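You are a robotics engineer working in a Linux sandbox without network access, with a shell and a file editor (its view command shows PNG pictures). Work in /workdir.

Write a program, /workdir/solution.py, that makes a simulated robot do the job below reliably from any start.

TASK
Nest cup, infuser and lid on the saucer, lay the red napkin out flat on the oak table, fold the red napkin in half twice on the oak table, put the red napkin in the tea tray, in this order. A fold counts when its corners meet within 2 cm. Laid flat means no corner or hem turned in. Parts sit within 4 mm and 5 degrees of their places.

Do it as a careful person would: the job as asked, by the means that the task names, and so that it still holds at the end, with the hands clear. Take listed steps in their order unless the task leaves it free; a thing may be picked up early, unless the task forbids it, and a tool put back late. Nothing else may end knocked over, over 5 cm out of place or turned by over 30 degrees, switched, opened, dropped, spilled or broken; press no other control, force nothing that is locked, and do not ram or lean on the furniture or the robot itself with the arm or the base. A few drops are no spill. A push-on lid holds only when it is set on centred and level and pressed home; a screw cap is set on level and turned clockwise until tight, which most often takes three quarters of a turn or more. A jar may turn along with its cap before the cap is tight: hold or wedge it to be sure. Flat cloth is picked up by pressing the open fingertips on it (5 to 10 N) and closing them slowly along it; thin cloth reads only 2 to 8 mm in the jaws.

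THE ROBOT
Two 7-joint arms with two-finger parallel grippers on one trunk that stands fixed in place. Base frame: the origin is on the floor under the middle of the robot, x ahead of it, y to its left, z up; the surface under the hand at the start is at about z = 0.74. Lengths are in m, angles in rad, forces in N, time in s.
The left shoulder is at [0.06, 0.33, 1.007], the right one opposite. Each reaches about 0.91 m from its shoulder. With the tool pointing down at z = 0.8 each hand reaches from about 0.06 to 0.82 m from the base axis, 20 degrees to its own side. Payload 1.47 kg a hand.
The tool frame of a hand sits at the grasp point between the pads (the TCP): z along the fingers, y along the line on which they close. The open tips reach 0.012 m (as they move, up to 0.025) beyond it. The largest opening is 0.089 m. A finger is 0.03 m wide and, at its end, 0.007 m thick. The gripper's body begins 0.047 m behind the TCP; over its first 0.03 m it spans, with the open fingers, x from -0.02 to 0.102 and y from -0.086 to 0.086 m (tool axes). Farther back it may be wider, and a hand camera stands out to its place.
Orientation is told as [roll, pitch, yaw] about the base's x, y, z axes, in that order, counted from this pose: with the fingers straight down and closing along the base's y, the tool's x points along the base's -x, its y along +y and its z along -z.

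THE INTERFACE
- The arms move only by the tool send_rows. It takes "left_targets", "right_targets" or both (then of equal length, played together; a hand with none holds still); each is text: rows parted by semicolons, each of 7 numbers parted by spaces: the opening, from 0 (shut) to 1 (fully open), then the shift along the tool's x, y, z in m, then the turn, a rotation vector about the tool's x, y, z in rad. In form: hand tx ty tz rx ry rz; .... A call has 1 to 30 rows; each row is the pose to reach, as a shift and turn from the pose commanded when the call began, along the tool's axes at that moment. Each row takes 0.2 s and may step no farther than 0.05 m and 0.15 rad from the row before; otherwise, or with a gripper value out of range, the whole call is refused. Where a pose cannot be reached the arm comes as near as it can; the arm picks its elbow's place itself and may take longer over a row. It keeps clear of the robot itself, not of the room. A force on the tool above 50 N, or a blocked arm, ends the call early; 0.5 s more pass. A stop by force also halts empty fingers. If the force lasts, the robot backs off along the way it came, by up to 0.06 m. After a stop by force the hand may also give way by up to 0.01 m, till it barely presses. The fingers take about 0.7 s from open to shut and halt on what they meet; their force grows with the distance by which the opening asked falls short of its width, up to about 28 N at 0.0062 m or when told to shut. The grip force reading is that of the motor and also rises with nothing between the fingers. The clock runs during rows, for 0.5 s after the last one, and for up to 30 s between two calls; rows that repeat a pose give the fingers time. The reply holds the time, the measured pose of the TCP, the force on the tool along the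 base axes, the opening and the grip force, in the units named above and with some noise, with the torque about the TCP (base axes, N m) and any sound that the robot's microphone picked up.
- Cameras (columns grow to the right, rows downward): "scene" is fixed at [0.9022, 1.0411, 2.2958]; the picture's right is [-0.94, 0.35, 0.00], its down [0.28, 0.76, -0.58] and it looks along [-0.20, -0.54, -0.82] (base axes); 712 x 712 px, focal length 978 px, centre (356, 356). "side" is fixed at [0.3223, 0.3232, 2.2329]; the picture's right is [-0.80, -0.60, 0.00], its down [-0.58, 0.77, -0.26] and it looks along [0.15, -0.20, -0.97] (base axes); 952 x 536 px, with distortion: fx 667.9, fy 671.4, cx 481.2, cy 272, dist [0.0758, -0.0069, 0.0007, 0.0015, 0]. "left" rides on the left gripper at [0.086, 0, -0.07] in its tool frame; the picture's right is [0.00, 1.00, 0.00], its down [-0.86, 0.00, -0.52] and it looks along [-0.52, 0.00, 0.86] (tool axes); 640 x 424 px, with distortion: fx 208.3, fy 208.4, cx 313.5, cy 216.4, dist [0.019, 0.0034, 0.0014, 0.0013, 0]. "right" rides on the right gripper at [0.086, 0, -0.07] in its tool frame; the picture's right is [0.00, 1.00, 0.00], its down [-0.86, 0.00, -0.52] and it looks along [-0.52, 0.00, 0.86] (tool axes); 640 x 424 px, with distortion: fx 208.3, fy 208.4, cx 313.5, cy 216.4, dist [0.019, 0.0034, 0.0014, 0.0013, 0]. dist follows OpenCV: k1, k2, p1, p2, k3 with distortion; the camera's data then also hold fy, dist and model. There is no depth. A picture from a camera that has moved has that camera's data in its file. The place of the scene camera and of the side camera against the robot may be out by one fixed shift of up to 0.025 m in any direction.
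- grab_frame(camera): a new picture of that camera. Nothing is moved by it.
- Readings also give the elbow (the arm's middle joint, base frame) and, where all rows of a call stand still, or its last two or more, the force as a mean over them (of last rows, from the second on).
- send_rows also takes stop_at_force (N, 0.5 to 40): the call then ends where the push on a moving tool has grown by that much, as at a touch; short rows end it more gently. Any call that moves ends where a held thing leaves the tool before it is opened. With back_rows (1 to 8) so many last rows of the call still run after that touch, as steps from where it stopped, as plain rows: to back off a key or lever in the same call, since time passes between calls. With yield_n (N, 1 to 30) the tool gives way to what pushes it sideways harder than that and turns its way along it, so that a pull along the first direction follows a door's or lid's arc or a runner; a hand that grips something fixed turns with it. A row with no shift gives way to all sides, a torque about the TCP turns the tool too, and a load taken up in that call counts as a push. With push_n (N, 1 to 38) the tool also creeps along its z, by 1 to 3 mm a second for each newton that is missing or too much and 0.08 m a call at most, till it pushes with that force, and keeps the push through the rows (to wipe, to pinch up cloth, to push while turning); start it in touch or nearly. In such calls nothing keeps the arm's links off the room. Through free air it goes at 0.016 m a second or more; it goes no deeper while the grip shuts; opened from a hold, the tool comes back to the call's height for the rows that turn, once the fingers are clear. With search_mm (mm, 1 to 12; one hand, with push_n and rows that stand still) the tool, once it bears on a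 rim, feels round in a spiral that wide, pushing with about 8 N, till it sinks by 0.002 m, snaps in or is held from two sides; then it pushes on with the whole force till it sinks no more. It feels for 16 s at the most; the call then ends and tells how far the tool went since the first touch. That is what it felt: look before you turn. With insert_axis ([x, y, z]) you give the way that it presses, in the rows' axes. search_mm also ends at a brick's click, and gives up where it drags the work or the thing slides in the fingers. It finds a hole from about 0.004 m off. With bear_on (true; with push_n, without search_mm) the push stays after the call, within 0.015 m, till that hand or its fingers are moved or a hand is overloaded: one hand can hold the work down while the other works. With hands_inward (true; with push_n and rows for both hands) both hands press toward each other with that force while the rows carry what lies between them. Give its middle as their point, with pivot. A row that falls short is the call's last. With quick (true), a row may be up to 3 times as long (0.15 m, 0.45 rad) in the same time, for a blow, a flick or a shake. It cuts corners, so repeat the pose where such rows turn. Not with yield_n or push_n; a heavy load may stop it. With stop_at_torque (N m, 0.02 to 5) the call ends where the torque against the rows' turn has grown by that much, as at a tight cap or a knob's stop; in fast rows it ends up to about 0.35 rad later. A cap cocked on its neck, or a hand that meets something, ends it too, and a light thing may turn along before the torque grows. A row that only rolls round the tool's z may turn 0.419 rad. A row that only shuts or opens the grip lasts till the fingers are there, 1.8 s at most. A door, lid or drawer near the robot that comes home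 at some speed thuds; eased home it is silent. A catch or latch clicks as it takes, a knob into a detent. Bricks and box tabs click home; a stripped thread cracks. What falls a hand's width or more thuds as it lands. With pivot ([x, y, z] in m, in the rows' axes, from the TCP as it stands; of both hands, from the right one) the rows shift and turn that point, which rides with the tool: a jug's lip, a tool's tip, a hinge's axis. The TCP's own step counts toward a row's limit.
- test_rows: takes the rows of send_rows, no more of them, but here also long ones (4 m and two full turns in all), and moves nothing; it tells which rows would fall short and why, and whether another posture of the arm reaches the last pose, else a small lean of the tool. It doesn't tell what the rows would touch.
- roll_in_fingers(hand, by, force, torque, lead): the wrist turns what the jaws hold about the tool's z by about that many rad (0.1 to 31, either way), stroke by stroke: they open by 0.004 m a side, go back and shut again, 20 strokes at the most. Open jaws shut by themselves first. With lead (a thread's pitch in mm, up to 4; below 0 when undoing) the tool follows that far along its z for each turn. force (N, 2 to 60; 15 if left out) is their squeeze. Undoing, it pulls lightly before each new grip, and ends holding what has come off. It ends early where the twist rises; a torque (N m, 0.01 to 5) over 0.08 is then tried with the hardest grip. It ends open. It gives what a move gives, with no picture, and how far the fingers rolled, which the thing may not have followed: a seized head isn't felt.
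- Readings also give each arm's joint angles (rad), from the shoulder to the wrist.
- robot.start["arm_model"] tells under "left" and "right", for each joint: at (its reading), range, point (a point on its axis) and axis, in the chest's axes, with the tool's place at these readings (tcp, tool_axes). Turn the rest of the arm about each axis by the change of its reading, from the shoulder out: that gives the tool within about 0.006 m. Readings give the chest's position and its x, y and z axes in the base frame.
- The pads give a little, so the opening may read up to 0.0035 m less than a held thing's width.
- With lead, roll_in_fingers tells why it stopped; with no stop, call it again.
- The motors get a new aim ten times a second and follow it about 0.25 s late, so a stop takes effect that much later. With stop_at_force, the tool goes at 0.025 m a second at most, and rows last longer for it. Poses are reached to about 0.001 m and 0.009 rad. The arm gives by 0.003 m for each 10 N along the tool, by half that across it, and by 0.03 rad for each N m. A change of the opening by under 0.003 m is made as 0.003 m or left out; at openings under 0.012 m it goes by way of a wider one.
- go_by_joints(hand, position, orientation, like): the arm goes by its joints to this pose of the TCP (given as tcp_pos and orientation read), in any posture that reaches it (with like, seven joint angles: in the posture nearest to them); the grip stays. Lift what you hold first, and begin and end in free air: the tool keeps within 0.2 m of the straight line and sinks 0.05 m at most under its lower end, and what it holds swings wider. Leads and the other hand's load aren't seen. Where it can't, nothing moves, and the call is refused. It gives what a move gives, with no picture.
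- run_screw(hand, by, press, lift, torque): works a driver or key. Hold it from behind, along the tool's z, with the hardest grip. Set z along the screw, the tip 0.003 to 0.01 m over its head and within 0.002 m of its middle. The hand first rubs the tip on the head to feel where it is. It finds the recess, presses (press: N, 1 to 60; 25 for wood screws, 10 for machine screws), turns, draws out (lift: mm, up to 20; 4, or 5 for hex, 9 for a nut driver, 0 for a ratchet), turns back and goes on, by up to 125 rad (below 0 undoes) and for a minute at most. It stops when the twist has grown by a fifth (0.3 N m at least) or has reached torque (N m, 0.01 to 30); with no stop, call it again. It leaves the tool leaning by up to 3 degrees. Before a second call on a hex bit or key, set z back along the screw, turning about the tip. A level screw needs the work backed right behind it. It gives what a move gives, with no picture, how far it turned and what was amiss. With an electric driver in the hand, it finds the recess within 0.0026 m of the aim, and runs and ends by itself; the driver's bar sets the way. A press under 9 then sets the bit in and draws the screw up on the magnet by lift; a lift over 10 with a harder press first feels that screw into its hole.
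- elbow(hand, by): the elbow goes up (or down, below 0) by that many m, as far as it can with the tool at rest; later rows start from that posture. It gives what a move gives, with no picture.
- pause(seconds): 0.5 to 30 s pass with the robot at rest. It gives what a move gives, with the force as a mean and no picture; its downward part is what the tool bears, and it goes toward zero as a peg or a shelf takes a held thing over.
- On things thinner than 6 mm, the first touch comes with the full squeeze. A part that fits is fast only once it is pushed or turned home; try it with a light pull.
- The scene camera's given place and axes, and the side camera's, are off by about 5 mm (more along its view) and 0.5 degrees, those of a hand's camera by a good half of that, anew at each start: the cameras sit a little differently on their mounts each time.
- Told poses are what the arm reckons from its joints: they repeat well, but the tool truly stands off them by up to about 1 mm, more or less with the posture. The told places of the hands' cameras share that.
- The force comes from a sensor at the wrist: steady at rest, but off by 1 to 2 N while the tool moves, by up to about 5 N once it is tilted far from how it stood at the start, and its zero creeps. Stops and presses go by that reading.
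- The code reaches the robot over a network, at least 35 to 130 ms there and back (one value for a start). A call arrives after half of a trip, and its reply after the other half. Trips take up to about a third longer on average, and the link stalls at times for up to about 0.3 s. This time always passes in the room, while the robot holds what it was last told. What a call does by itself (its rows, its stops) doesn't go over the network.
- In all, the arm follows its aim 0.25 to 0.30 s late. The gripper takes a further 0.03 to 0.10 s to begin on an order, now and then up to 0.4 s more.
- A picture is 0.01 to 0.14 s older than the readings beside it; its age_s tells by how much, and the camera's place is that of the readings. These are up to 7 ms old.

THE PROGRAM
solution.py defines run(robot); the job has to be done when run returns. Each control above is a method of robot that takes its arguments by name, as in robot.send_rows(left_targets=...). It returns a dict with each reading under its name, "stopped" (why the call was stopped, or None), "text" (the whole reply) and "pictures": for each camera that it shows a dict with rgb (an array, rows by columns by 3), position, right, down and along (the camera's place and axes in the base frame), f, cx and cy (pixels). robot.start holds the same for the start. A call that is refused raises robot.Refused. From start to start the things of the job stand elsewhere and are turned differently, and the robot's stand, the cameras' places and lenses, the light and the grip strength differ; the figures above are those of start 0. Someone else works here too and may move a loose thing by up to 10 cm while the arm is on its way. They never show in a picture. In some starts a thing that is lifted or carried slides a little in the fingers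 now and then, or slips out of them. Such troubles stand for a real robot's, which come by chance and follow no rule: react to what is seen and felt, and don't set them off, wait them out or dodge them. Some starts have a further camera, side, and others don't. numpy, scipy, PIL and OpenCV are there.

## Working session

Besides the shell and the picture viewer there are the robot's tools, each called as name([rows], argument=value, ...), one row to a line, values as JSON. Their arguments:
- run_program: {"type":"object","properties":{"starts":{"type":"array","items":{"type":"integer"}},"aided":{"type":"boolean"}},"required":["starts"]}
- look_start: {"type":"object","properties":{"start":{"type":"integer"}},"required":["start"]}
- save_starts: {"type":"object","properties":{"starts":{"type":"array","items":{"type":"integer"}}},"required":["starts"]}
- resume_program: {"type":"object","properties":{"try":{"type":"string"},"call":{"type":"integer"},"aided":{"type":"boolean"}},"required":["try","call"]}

Start 0 reads:
time: 0.0
left_tcp_pos: [0.6133, 0.2307, 0.9846]
left_orientation: [0.0, 0.0, 0.0]
left_wrist_force: [0.0, 0.0, 0.0]
left_ft_torque: [0.0, 0.0, 0.0]
left_finger_gap: 0.0888
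left_gripper_force: 0.1
left_joint angles: [-0.485, 0.407, 0.813, 1.597, -0.305, 1.271, -2.763]
left_elbow: [0.2091, 0.366, 1.262]
right_tcp_pos: [0.3853, -0.2568, 1.0598]
right_orientation: [0.0, -0.002, 0.0]
right_wrist_force: [0.0, 0.0, 0.0]
right_ft_torque: [0.0, 0.0, 0.0]
right_finger_gap: 0.0888
right_gripper_force: 0.2
right_joint angles: [1.279, -0.756, -0.731, 2.213, -0.476, 1.543, -2.428]
right_elbow: [0.0441, -0.5049, 1.2469]
chest position: [-0.0, -0.0001, 1.0069]
chest axes: [[1.0, 0.0004, 0.0], [-0.0004, 1.0, 0.0], [0.0, 0.0, 1.0]]
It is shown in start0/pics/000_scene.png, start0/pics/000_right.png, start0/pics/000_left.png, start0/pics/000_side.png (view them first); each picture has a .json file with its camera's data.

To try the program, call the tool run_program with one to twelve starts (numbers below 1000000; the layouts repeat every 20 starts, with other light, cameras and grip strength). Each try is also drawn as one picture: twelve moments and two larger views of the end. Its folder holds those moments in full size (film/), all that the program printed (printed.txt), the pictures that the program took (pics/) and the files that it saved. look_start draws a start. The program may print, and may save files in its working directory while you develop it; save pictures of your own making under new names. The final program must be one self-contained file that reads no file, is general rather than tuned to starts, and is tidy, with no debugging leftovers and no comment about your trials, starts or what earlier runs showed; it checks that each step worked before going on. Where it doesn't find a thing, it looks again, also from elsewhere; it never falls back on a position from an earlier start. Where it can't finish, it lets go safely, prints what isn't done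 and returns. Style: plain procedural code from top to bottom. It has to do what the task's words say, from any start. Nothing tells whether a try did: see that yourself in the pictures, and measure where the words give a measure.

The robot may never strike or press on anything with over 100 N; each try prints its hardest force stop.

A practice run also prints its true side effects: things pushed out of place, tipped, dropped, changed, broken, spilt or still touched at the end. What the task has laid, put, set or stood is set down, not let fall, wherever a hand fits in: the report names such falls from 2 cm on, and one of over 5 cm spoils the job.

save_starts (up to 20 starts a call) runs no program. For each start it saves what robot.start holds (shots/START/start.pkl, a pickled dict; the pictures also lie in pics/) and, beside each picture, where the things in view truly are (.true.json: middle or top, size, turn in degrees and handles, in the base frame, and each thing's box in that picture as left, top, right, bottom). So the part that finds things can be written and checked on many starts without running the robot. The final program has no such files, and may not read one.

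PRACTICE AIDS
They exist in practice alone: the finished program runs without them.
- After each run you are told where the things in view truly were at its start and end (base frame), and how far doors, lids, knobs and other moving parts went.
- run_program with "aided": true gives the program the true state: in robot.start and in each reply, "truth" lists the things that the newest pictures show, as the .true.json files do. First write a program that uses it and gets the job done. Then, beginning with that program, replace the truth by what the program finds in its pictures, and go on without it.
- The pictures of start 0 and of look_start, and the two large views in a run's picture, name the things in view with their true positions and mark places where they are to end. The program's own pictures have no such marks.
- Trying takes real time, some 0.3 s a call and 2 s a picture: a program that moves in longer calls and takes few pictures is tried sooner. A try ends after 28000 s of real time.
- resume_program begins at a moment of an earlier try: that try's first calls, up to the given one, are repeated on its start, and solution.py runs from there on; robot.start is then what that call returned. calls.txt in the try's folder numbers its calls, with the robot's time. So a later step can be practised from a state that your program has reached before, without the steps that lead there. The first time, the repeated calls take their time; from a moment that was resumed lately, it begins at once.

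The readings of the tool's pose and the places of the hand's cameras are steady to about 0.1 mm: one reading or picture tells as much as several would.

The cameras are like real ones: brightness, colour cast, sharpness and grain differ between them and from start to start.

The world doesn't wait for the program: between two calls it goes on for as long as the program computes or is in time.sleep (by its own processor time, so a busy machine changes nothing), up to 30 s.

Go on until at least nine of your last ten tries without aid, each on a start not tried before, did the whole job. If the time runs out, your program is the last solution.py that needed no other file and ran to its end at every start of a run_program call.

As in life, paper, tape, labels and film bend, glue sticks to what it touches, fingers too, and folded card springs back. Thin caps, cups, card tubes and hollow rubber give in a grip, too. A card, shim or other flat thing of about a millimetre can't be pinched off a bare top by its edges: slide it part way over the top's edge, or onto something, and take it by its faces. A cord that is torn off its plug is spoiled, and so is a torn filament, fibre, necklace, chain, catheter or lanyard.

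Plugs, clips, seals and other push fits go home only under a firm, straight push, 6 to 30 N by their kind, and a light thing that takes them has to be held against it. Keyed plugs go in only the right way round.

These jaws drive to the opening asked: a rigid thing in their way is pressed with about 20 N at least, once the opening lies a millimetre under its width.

```bash
cd /workdir; ls -laR . | head -50; cat start0/pics/*.json; nproc; free -g; python3 -c "import numpy, scipy, cv2, PIL; print(numpy.__version__, scipy.__version__, cv2.__version__)"; pip list 2>/dev/null
```

```text
.:
total 16
drwxr-xr-x  4 agent agent 4096 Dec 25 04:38 .
drwxr-xr-x 22 root  root  4096 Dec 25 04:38 ..
drwxr-xr-x  2 agent agent 4096 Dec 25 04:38 pics
drwxr-xr-x  3 agent agent 4096 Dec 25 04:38 start0

./pics:
total 8
drwxr-xr-x 2 agent agent 4096 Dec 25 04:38 .
drwxr-xr-x 4 agent agent 4096 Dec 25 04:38 ..

./start0:
total 12
drwxr-xr-x 3 agent agent 4096 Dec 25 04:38 .
drwxr-xr-x 4 agent agent 4096 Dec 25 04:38 ..
drwxr-xr-x 2 agent agent 4096 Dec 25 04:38 pics

./start0/pics:
total 2008
drwxr-xr-x 2 agent agent   4096 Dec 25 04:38 .
drwxr-xr-x 3 agent agent   4096 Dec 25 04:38 ..
-rw-r--r-- 1 agent agent    265 Jan  1  1970 000_left.json
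-rw-r--r-- 1 agent agent 383881 Jan  1  1970 000_left.png
-rw-r--r-- 1 agent agent    272 Jan  1  1970 000_right.json
-rw-r--r-- 1 agent agent 405875 Jan  1  1970 000_right.png
-rw-r--r-- 1 agent agent    196 Jan  1  1970 000_scene.json
-rw-r--r-- 1 agent agent 584798 Jan  1  1970 000_scene.png
-rw-r--r-- 1 agent agent    277 Jan  1  1970 000_side.json
-rw-r--r-- 1 agent agent 651214 Jan  1  1970 000_side.png
{"position": [0.5265, 0.2309, 1.055], "right": [-0.0026, 1.0, 0.0], "down": [0.856, 0.0022, 0.5169], "along": [0.5169, 0.0013, -0.856], "f": 208.3, "cx": 313.5, "cy": 216.4, "fy": 208.4, "dist": [0.019, 0.0034, 0.0014, 0.0013, 0], "model": "radial", "age_s": 0.127}{"position": [0.2989, -0.2564, 1.1296], "right": [-0.002, 1.0, -0.0005], "down": [0.8557, 0.0019, 0.5175], "along": [0.5175, 0.0007, -0.8557], "f": 208.3, "cx": 313.5, "cy": 216.4, "fy": 208.4, "dist": [0.019, 0.0034, 0.0014, 0.0013, 0], "model": "radial", "age_s": 0.126}{"position": [0.9022, 1.0411, 2.2958], "right": [-0.9379, 0.347, 0.0], "down": [0.2828, 0.7645, -0.5793], "along": [-0.201, -0.5433, -0.8151], "f": 978.1, "cx": 356.0, "cy": 356.0, "age_s": 0.114}{"position": [0.3223, 0.3232, 2.2329], "right": [-0.7971, -0.6039, 0.0], "down": [-0.5837, 0.7705, -0.2561], "along": [0.1547, -0.2041, -0.9666], "f": 667.9, "cx": 481.2, "cy": 272.0, "fy": 671.4, "dist": [0.0758, -0.0069, 0.0007, 0.0015, 0], "model": "radial", "age_s": 0.132}2
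               total        used        free      shared  buff/cache   available
Mem:               3           0           3           0           0           3
Swap:              0           0           0
2.3.5 1.16.1 4.12.0
```

View /workdir/start0/pics/000_scene.png

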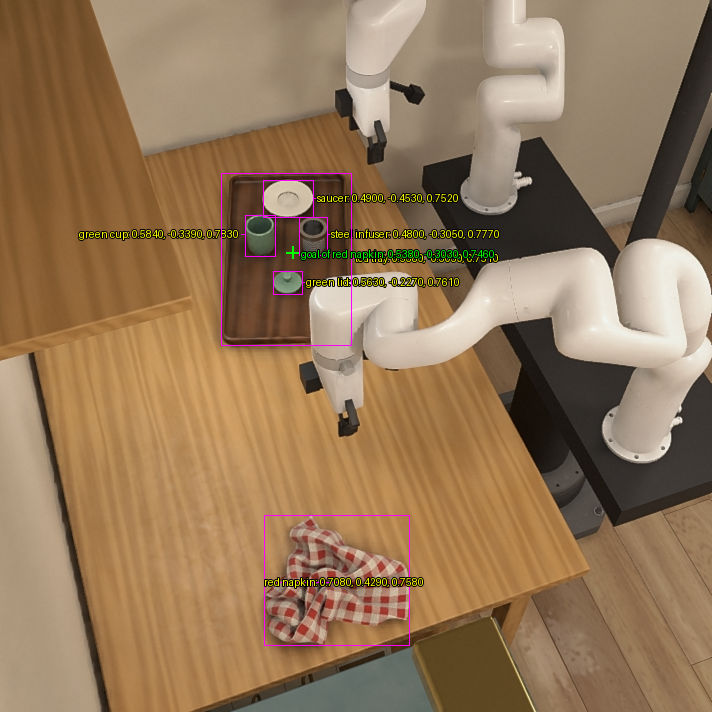

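View /workdir/start0/pics/000_right.png

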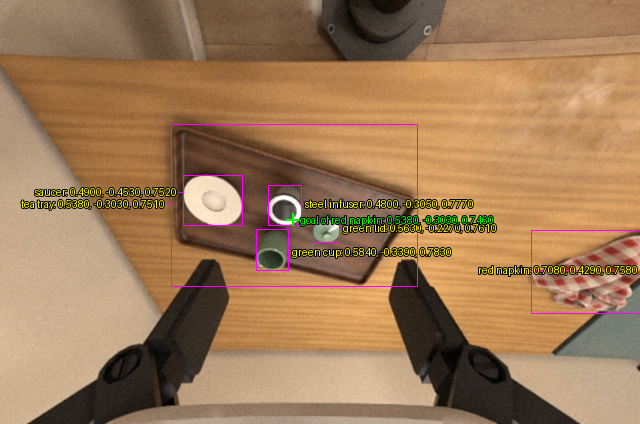

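View /workdir/start0/pics/000_left.png

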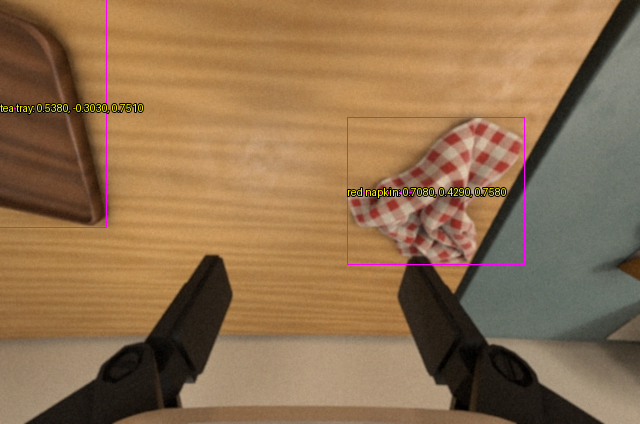

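View /workdir/start0/pics/000_side.png

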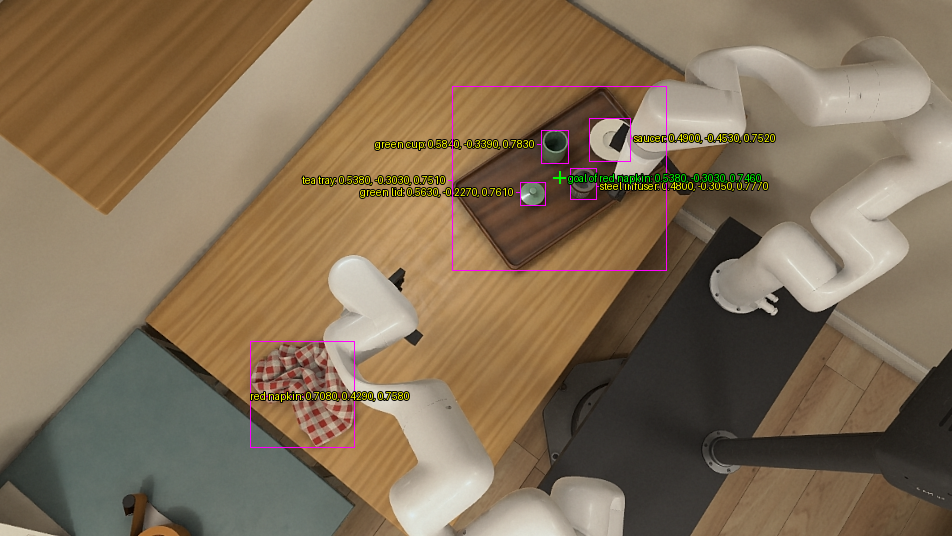

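save_starts(starts=[0,1,2,3,4,5,6,7,8,9,10,11,12,13,14,15,16,17,18,19])

```text
shots/0: start.pkl, pics/000_scene.true.json, pics/000_right.true.json, pics/000_left.true.json, pics/000_side.true.json
shots/1: start.pkl, pics/000_scene.true.json, pics/000_right.true.json, pics/000_left.true.json, pics/000_side.true.json
shots/2: start.pkl, pics/000_scene.true.json, pics/000_right.true.json, pics/000_left.true.json, pics/000_side.true.json
shots/3: start.pkl, pics/000_scene.true.json, pics/000_right.true.json, pics/000_left.true.json, pics/000_side.true.json
shots/4: start.pkl, pics/000_scene.true.json, pics/000_right.true.json, pics/000_left.true.json, pics/000_side.true.json
shots/5: start.pkl, pics/000_scene.true.json, pics/000_right.true.json, pics/000_left.true.json, pics/000_side.true.json
shots/6: start.pkl, pics/000_scene.true.json, pics/000_right.true.json, pics/000_left.true.json, pics/000_side.true.json
shots/7: start.pkl, pics/000_scene.true.json, pics/000_right.true.json, pics/000_left.true.json, pics/000_side.true.json
shots/8: start.pkl, pics/000_scene.true.json, pics/000_right.true.json, pics/000_left.true.json, pics/000_side.true.json
shots/9: start.pkl, pics/000_scene.true.json, pics/000_right.true.json, pics/000_left.true.json, pics/000_side.true.json
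shots/10: start.pkl, pics/000_scene.true.json, pics/000_right.true.json, pics/000_left.true.json, pics/000_side.true.json
shots/11: start.pkl, pics/000_scene.true.json, pics/000_right.true.json, pics/000_left.true.json, pics/000_side.true.json
shots/12: start.pkl, pics/000_scene.true.json, pics/000_right.true.json, pics/000_left.true.json, pics/000_side.true.json
shots/13: start.pkl, pics/000_scene.true.json, pics/000_right.true.json, pics/000_left.true.json, pics/000_side.true.json
shots/14: start.pkl, pics/000_scene.true.json, pics/000_right.true.json, pics/000_left.true.json, pics/000_side.true.json
shots/15: start.pkl, pics/000_scene.true.json, pics/000_right.true.json, pics/000_left.true.json, pics/000_side.true.json
shots/16: start.pkl, pics/000_scene.true.json, pics/000_right.true.json, pics/000_left.true.json, pics/000_side.true.json
shots/17: start.pkl, pics/000_scene.true.json, pics/000_right.true.json, pics/000_left.true.json, pics/000_side.true.json
shots/18: start.pkl, pics/000_scene.true.json, pics/000_right.true.json, pics/000_left.true.json, pics/000_side.true.json
shots/19: start.pkl, pics/000_scene.true.json, pics/000_right.true.json, pics/000_left.true.json, pics/000_side.true.json
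```

```bash
cd /workdir; ls shots/0 shots/0/pics; cat shots/0/pics/000_scene.true.json; echo; python3 -c "
import pickle
s=pickle.load(open('shots/0/start.pkl','rb'))
for k,v in s.items():
    if k=='pictures':
        for c,p in v.items(): print(c,{a:(b if a!='rgb' else b.shape) for a,b in p.items()})
    else: print(k,repr(v))
"; for i in $(seq 0 19); do ls shots/$i/pics | tr '\n' ' '; echo; done | head -3
```

```text
shots/0:
pics
start.pkl

shots/0/pics:
000_left.json
000_left.png
000_left.true.json
000_right.json
000_right.png
000_right.true.json
000_scene.json
000_scene.png
000_scene.true.json
000_side.json
000_side.png
000_side.true.json
{"time_s": 0.0, "things": [{"name": "green cup", "centre": [0.584, -0.339, 0.783], "size": [0.057, 0.057, 0.075], "yaw": -108.0, "tilt": 0, "foot_top_z": [0.746, 0.821], "box": [245, 215, 275, 256]}, {"name": "steel infuser", "centre": [0.48, -0.305, 0.777], "size": [0.057, 0.057, 0.063], "yaw": -108.0, "tilt": 0, "foot_top_z": [0.746, 0.809], "box": [299, 217, 327, 255]}, {"name": "green lid", "centre": [0.563, -0.227, 0.761], "size": [0.058, 0.058, 0.031], "yaw": -108.0, "tilt": 0, "foot_top_z": [0.746, 0.777], "box": [273, 271, 302, 294]}, {"name": "red napkin", "centre": [0.708, 0.429, 0.758], "corners": [[0.563, 0.443, 0.745], [0.682, 0.284, 0.741], [0.813, 0.451, 0.752], [0.737, 0.511, 0.741]], "top_z": 0.795, "own_corners": [[0.748, 0.464, 0.741], [0.803, 0.397, 0.744], [0.682, 0.284, 0.741], [0.596, 0.501, 0.741]], "lies_open": 0.32, "box": [264, 515, 409, 645]}, {"name": "oak table", "top": [0.674, -0.085, 0.74], "size": [1.24, 0.81], "yaw": 90.0}, {"name": "tea tray", "top": [0.538, -0.303, 0.746], "size": [0.446, 0.246], "yaw": 72.0}, {"name": "tea tray", "centre": [0.538, -0.303, 0.751], "size": [0.46, 0.26, 0.022],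 "yaw": 72.0, "tilt": 0, "foot_top_z": [0.74, 0.762], "box": [221, 173, 351, 345]}, {"name": "saucer", "centre": [0.49, -0.453, 0.752], "size": [0.11, 0.11, 0.012], "yaw": -108.0, "tilt": 0, "foot_top_z": [0.746, 0.758], "box": [263, 180, 313, 217]}]}
stopped None
text 'time: 0.0\nleft_tcp_pos: [0.6133, 0.2307, 0.9846]\nleft_orientation: [0.0, 0.0, 0.0]\nleft_wrist_force: [0.0, 0.0, 0.0]\nleft_ft_torque: [0.0, 0.0, 0.0]\nleft_finger_gap: 0.0888\nleft_gripper_force: 0.1\nleft_joint angles: [-0.485, 0.407, 0.813, 1.597, -0.305, 1.271, -2.763]\nleft_elbow: [0.2091, 0.366, 1.262]\nright_tcp_pos: [0.3853, -0.2568, 1.0598]\nright_orientation: [0.0, -0.002, 0.0]\nright_wrist_force: [0.0, 0.0, 0.0]\nright_ft_torque: [0.0, 0.0, 0.0]\nright_finger_gap: 0.0888\nright_gripper_force: 0.2\nright_joint angles: [1.279, -0.756, -0.731, 2.213, -0.476, 1.543, -2.428]\nright_elbow: [0.0441, -0.5049, 1.2469]\nchest position: [-0.0, -0.0001, 1.0069]\nchest axes: [[1.0, 0.0004, 0.0], [-0.0004, 1.0, 0.0], [0.0, 0.0, 1.0]]'
time 0.0
left_tcp_pos [0.6133, 0.2307, 0.9846]
left_orientation [0.0, 0.0, 0.0]
left_wrist_force [0.0, 0.0, 0.0]
left_ft_torque [0.0, 0.0, 0.0]
left_finger_gap 0.0888
left_gripper_force 0.1
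left_joint angles [-0.485, 0.407, 0.813, 1.597, -0.305, 1.271, -2.763]
left_elbow [0.2091, 0.366, 1.262]
right_tcp_pos [0.3853, -0.2568, 1.0598]
right_orientation [0.0, -0.002, 0.0]
right_wrist_force [0.0, 0.0, 0.0]
right_ft_torque [0.0, 0.0, 0.0]
right_finger_gap 0.0888
right_gripper_force 0.2
right_joint angles [1.279, -0.756, -0.731, 2.213, -0.476, 1.543, -2.428]
right_elbow [0.0441, -0.5049, 1.2469]
chest position [-0.0, -0.0001, 1.0069]
chest axes [[1.0, 0.0004, 0.0], [-0.0004, 1.0, 0.0], [0.0, 0.0, 1.0]]
scene {'position': array([0.9022, 1.0411, 2.2958]), 'right': array([-0.9379,  0.347 ,  0.    ]), 'down': array([ 0.2828,  0.7645, -0.5793]), 'along': array([-0.201 , -0.5433, -0.8151]), 'f': 978.1, 'cx': 356.0, 'cy': 356.0, 'age_s': 0.114, 'rgb': (712, 712, 3)}
right {'position': array([ 0.2989, -0.2564,  1.1296]), 'right': array([-2.e-03,  1.e+00, -5.e-04]), 'down': array([0.8557, 0.0019, 0.5175]), 'along': array([ 5.175e-01,  7.000e-04, -8.557e-01]), 'f': 208.3, 'cx': 313.5, 'cy': 216.4, 'fy': 208.4, 'dist': array([0.019 , 0.0034, 0.0014, 0.0013, 0.    ]), 'model': 'radial', 'age_s': 0.126, 'rgb': (424, 640, 3)}
left {'position': array([0.5265, 0.2309, 1.055 ]), 'right': array([-0.0026,  1.    ,  0.    ]), 'down': array([0.856 , 0.0022, 0.5169]), 'along': array([ 0.5169,  0.0013, -0.856 ]), 'f': 208.3, 'cx': 313.5, 'cy': 216.4, 'fy': 208.4, 'dist': array([0.019 , 0.0034, 0.0014, 0.0013, 0.    ]), 'model': 'radial', 'age_s': 0.127, 'rgb': (424, 640, 3)}
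side {'position': array([0.3223, 0.3232, 2.2329]), 'right': array([-0.7971, -0.6039,  0.    ]), 'down': array([-0.5837,  0.7705, -0.2561]), 'along': array([ 0.1547, -0.2041, -0.9666]), 'f': 667.9, 'cx': 481.2, 'cy': 272.0, 'fy': 671.4, 'dist': array([ 0.0758, -0.0069,  0.0007,  0.0015,  0.    ]), 'model': 'radial', 'age_s': 0.132, 'rgb': (536, 952, 3)}
arm_model {'left': {'at': [-0.48538, 0.40579, 0.81263, 1.59733, -0.30473, 1.27043, -2.76338], 'range': [[-3.05433, 3.05433], [-2.02458, 2.05949], [-3.05433, 3.05433], [-0.05236, 3.15905], [-3.05433, 3.05433], [-1.65806, 3.10669], [-3.05433, 3.05433]], 'point': [[0.06, 0.33, 0.0], [0.06, 0.33, 0.0], [0.1623, 0.384, 0.2692], [0.2094, 0.3657, 0.255], [0.5424, 0.2586, 0.2243], [0.5424, 0.2586, 0.2243], [0.6131, 0.2306, 0.1273]], 'axis': [[0.0, 0.0, -1.0], [-0.4665, 0.8845, 0.0], [-0.3492, -0.1842, -0.9188], [0.2693, 0.9194, -0.2866], [-0.888, 0.3523, 0.2956], [0.3688, 0.9295, 0.0], [-0.0002, 0.0001, 1.0]], 'slides': [False, False, False, False, False, False, False], 'tcp': [0.6131, 0.2306, -0.0225], 'tool_axes': [[-1.0, -0.0005, -0.0002], [-0.0005, 1.0, -0.0001], [0.0002, -0.0001, -1.0]]}, 'right': {'at': [1.27845, -0.75538, -0.73129, 2.21325, -0.477, 1.5427, -2.42758], 'range': [[-3.05433, 3.05433], [-2.02458, 2.05949], [-3.05433, 3.05433], [-0.05236, 3.15905], [-3.05433, 3.05433], [-1.65806, 3.10669], [-3.05433, 3.05433]], 'point': [[0.06, -0.33, 0.0], [0.06, -0.33, 0.0], [0.0021, -0.5223, 0.2133], [0.0439, -0.5052, 0.2401], [0.3273, -0.3066, 0.2995], [0.3273, -0.3066, 0.2995], [0.3849, -0.2569, 0.2025]], 'axis': [[0.0, 0.0, 1.0], [-0.9576, 0.2882, 0.0], [-0.1976, -0.6565, 0.728], [-0.5726, 0.6801, 0.4579], [0.7554, 0.6546, -0.0277], [-0.6549, 0.7557, -0.0012], [0.0011, -0.0007, -1.0]], 'slides': [False, False, False, False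, False, False, False], 'tcp': [0.385, -0.257, 0.0527], 'tool_axes': [[-1.0, -0.0001, -0.0011], [-0.0001, 1.0, -0.0007], [0.0011, -0.0007, -1.0]]}}
000_left.json 000_left.png 000_left.true.json 000_right.json 000_right.png 000_right.true.json 000_scene.json 000_scene.png 000_scene.true.json 000_side.json 000_side.png 000_side.true.json 
000_left.json 000_left.png 000_left.true.json 000_right.json 000_right.png 000_right.true.json 000_scene.json 000_scene.png 000_scene.true.json 000_side.json 000_side.png 000_side.true.json 
000_left.json 000_left.png 000_left.true.json 000_right.json 000_right.png 000_right.true.json 000_scene.json 000_scene.png 000_scene.true.json 000_side.json 000_side.png 000_side.true.json 
```

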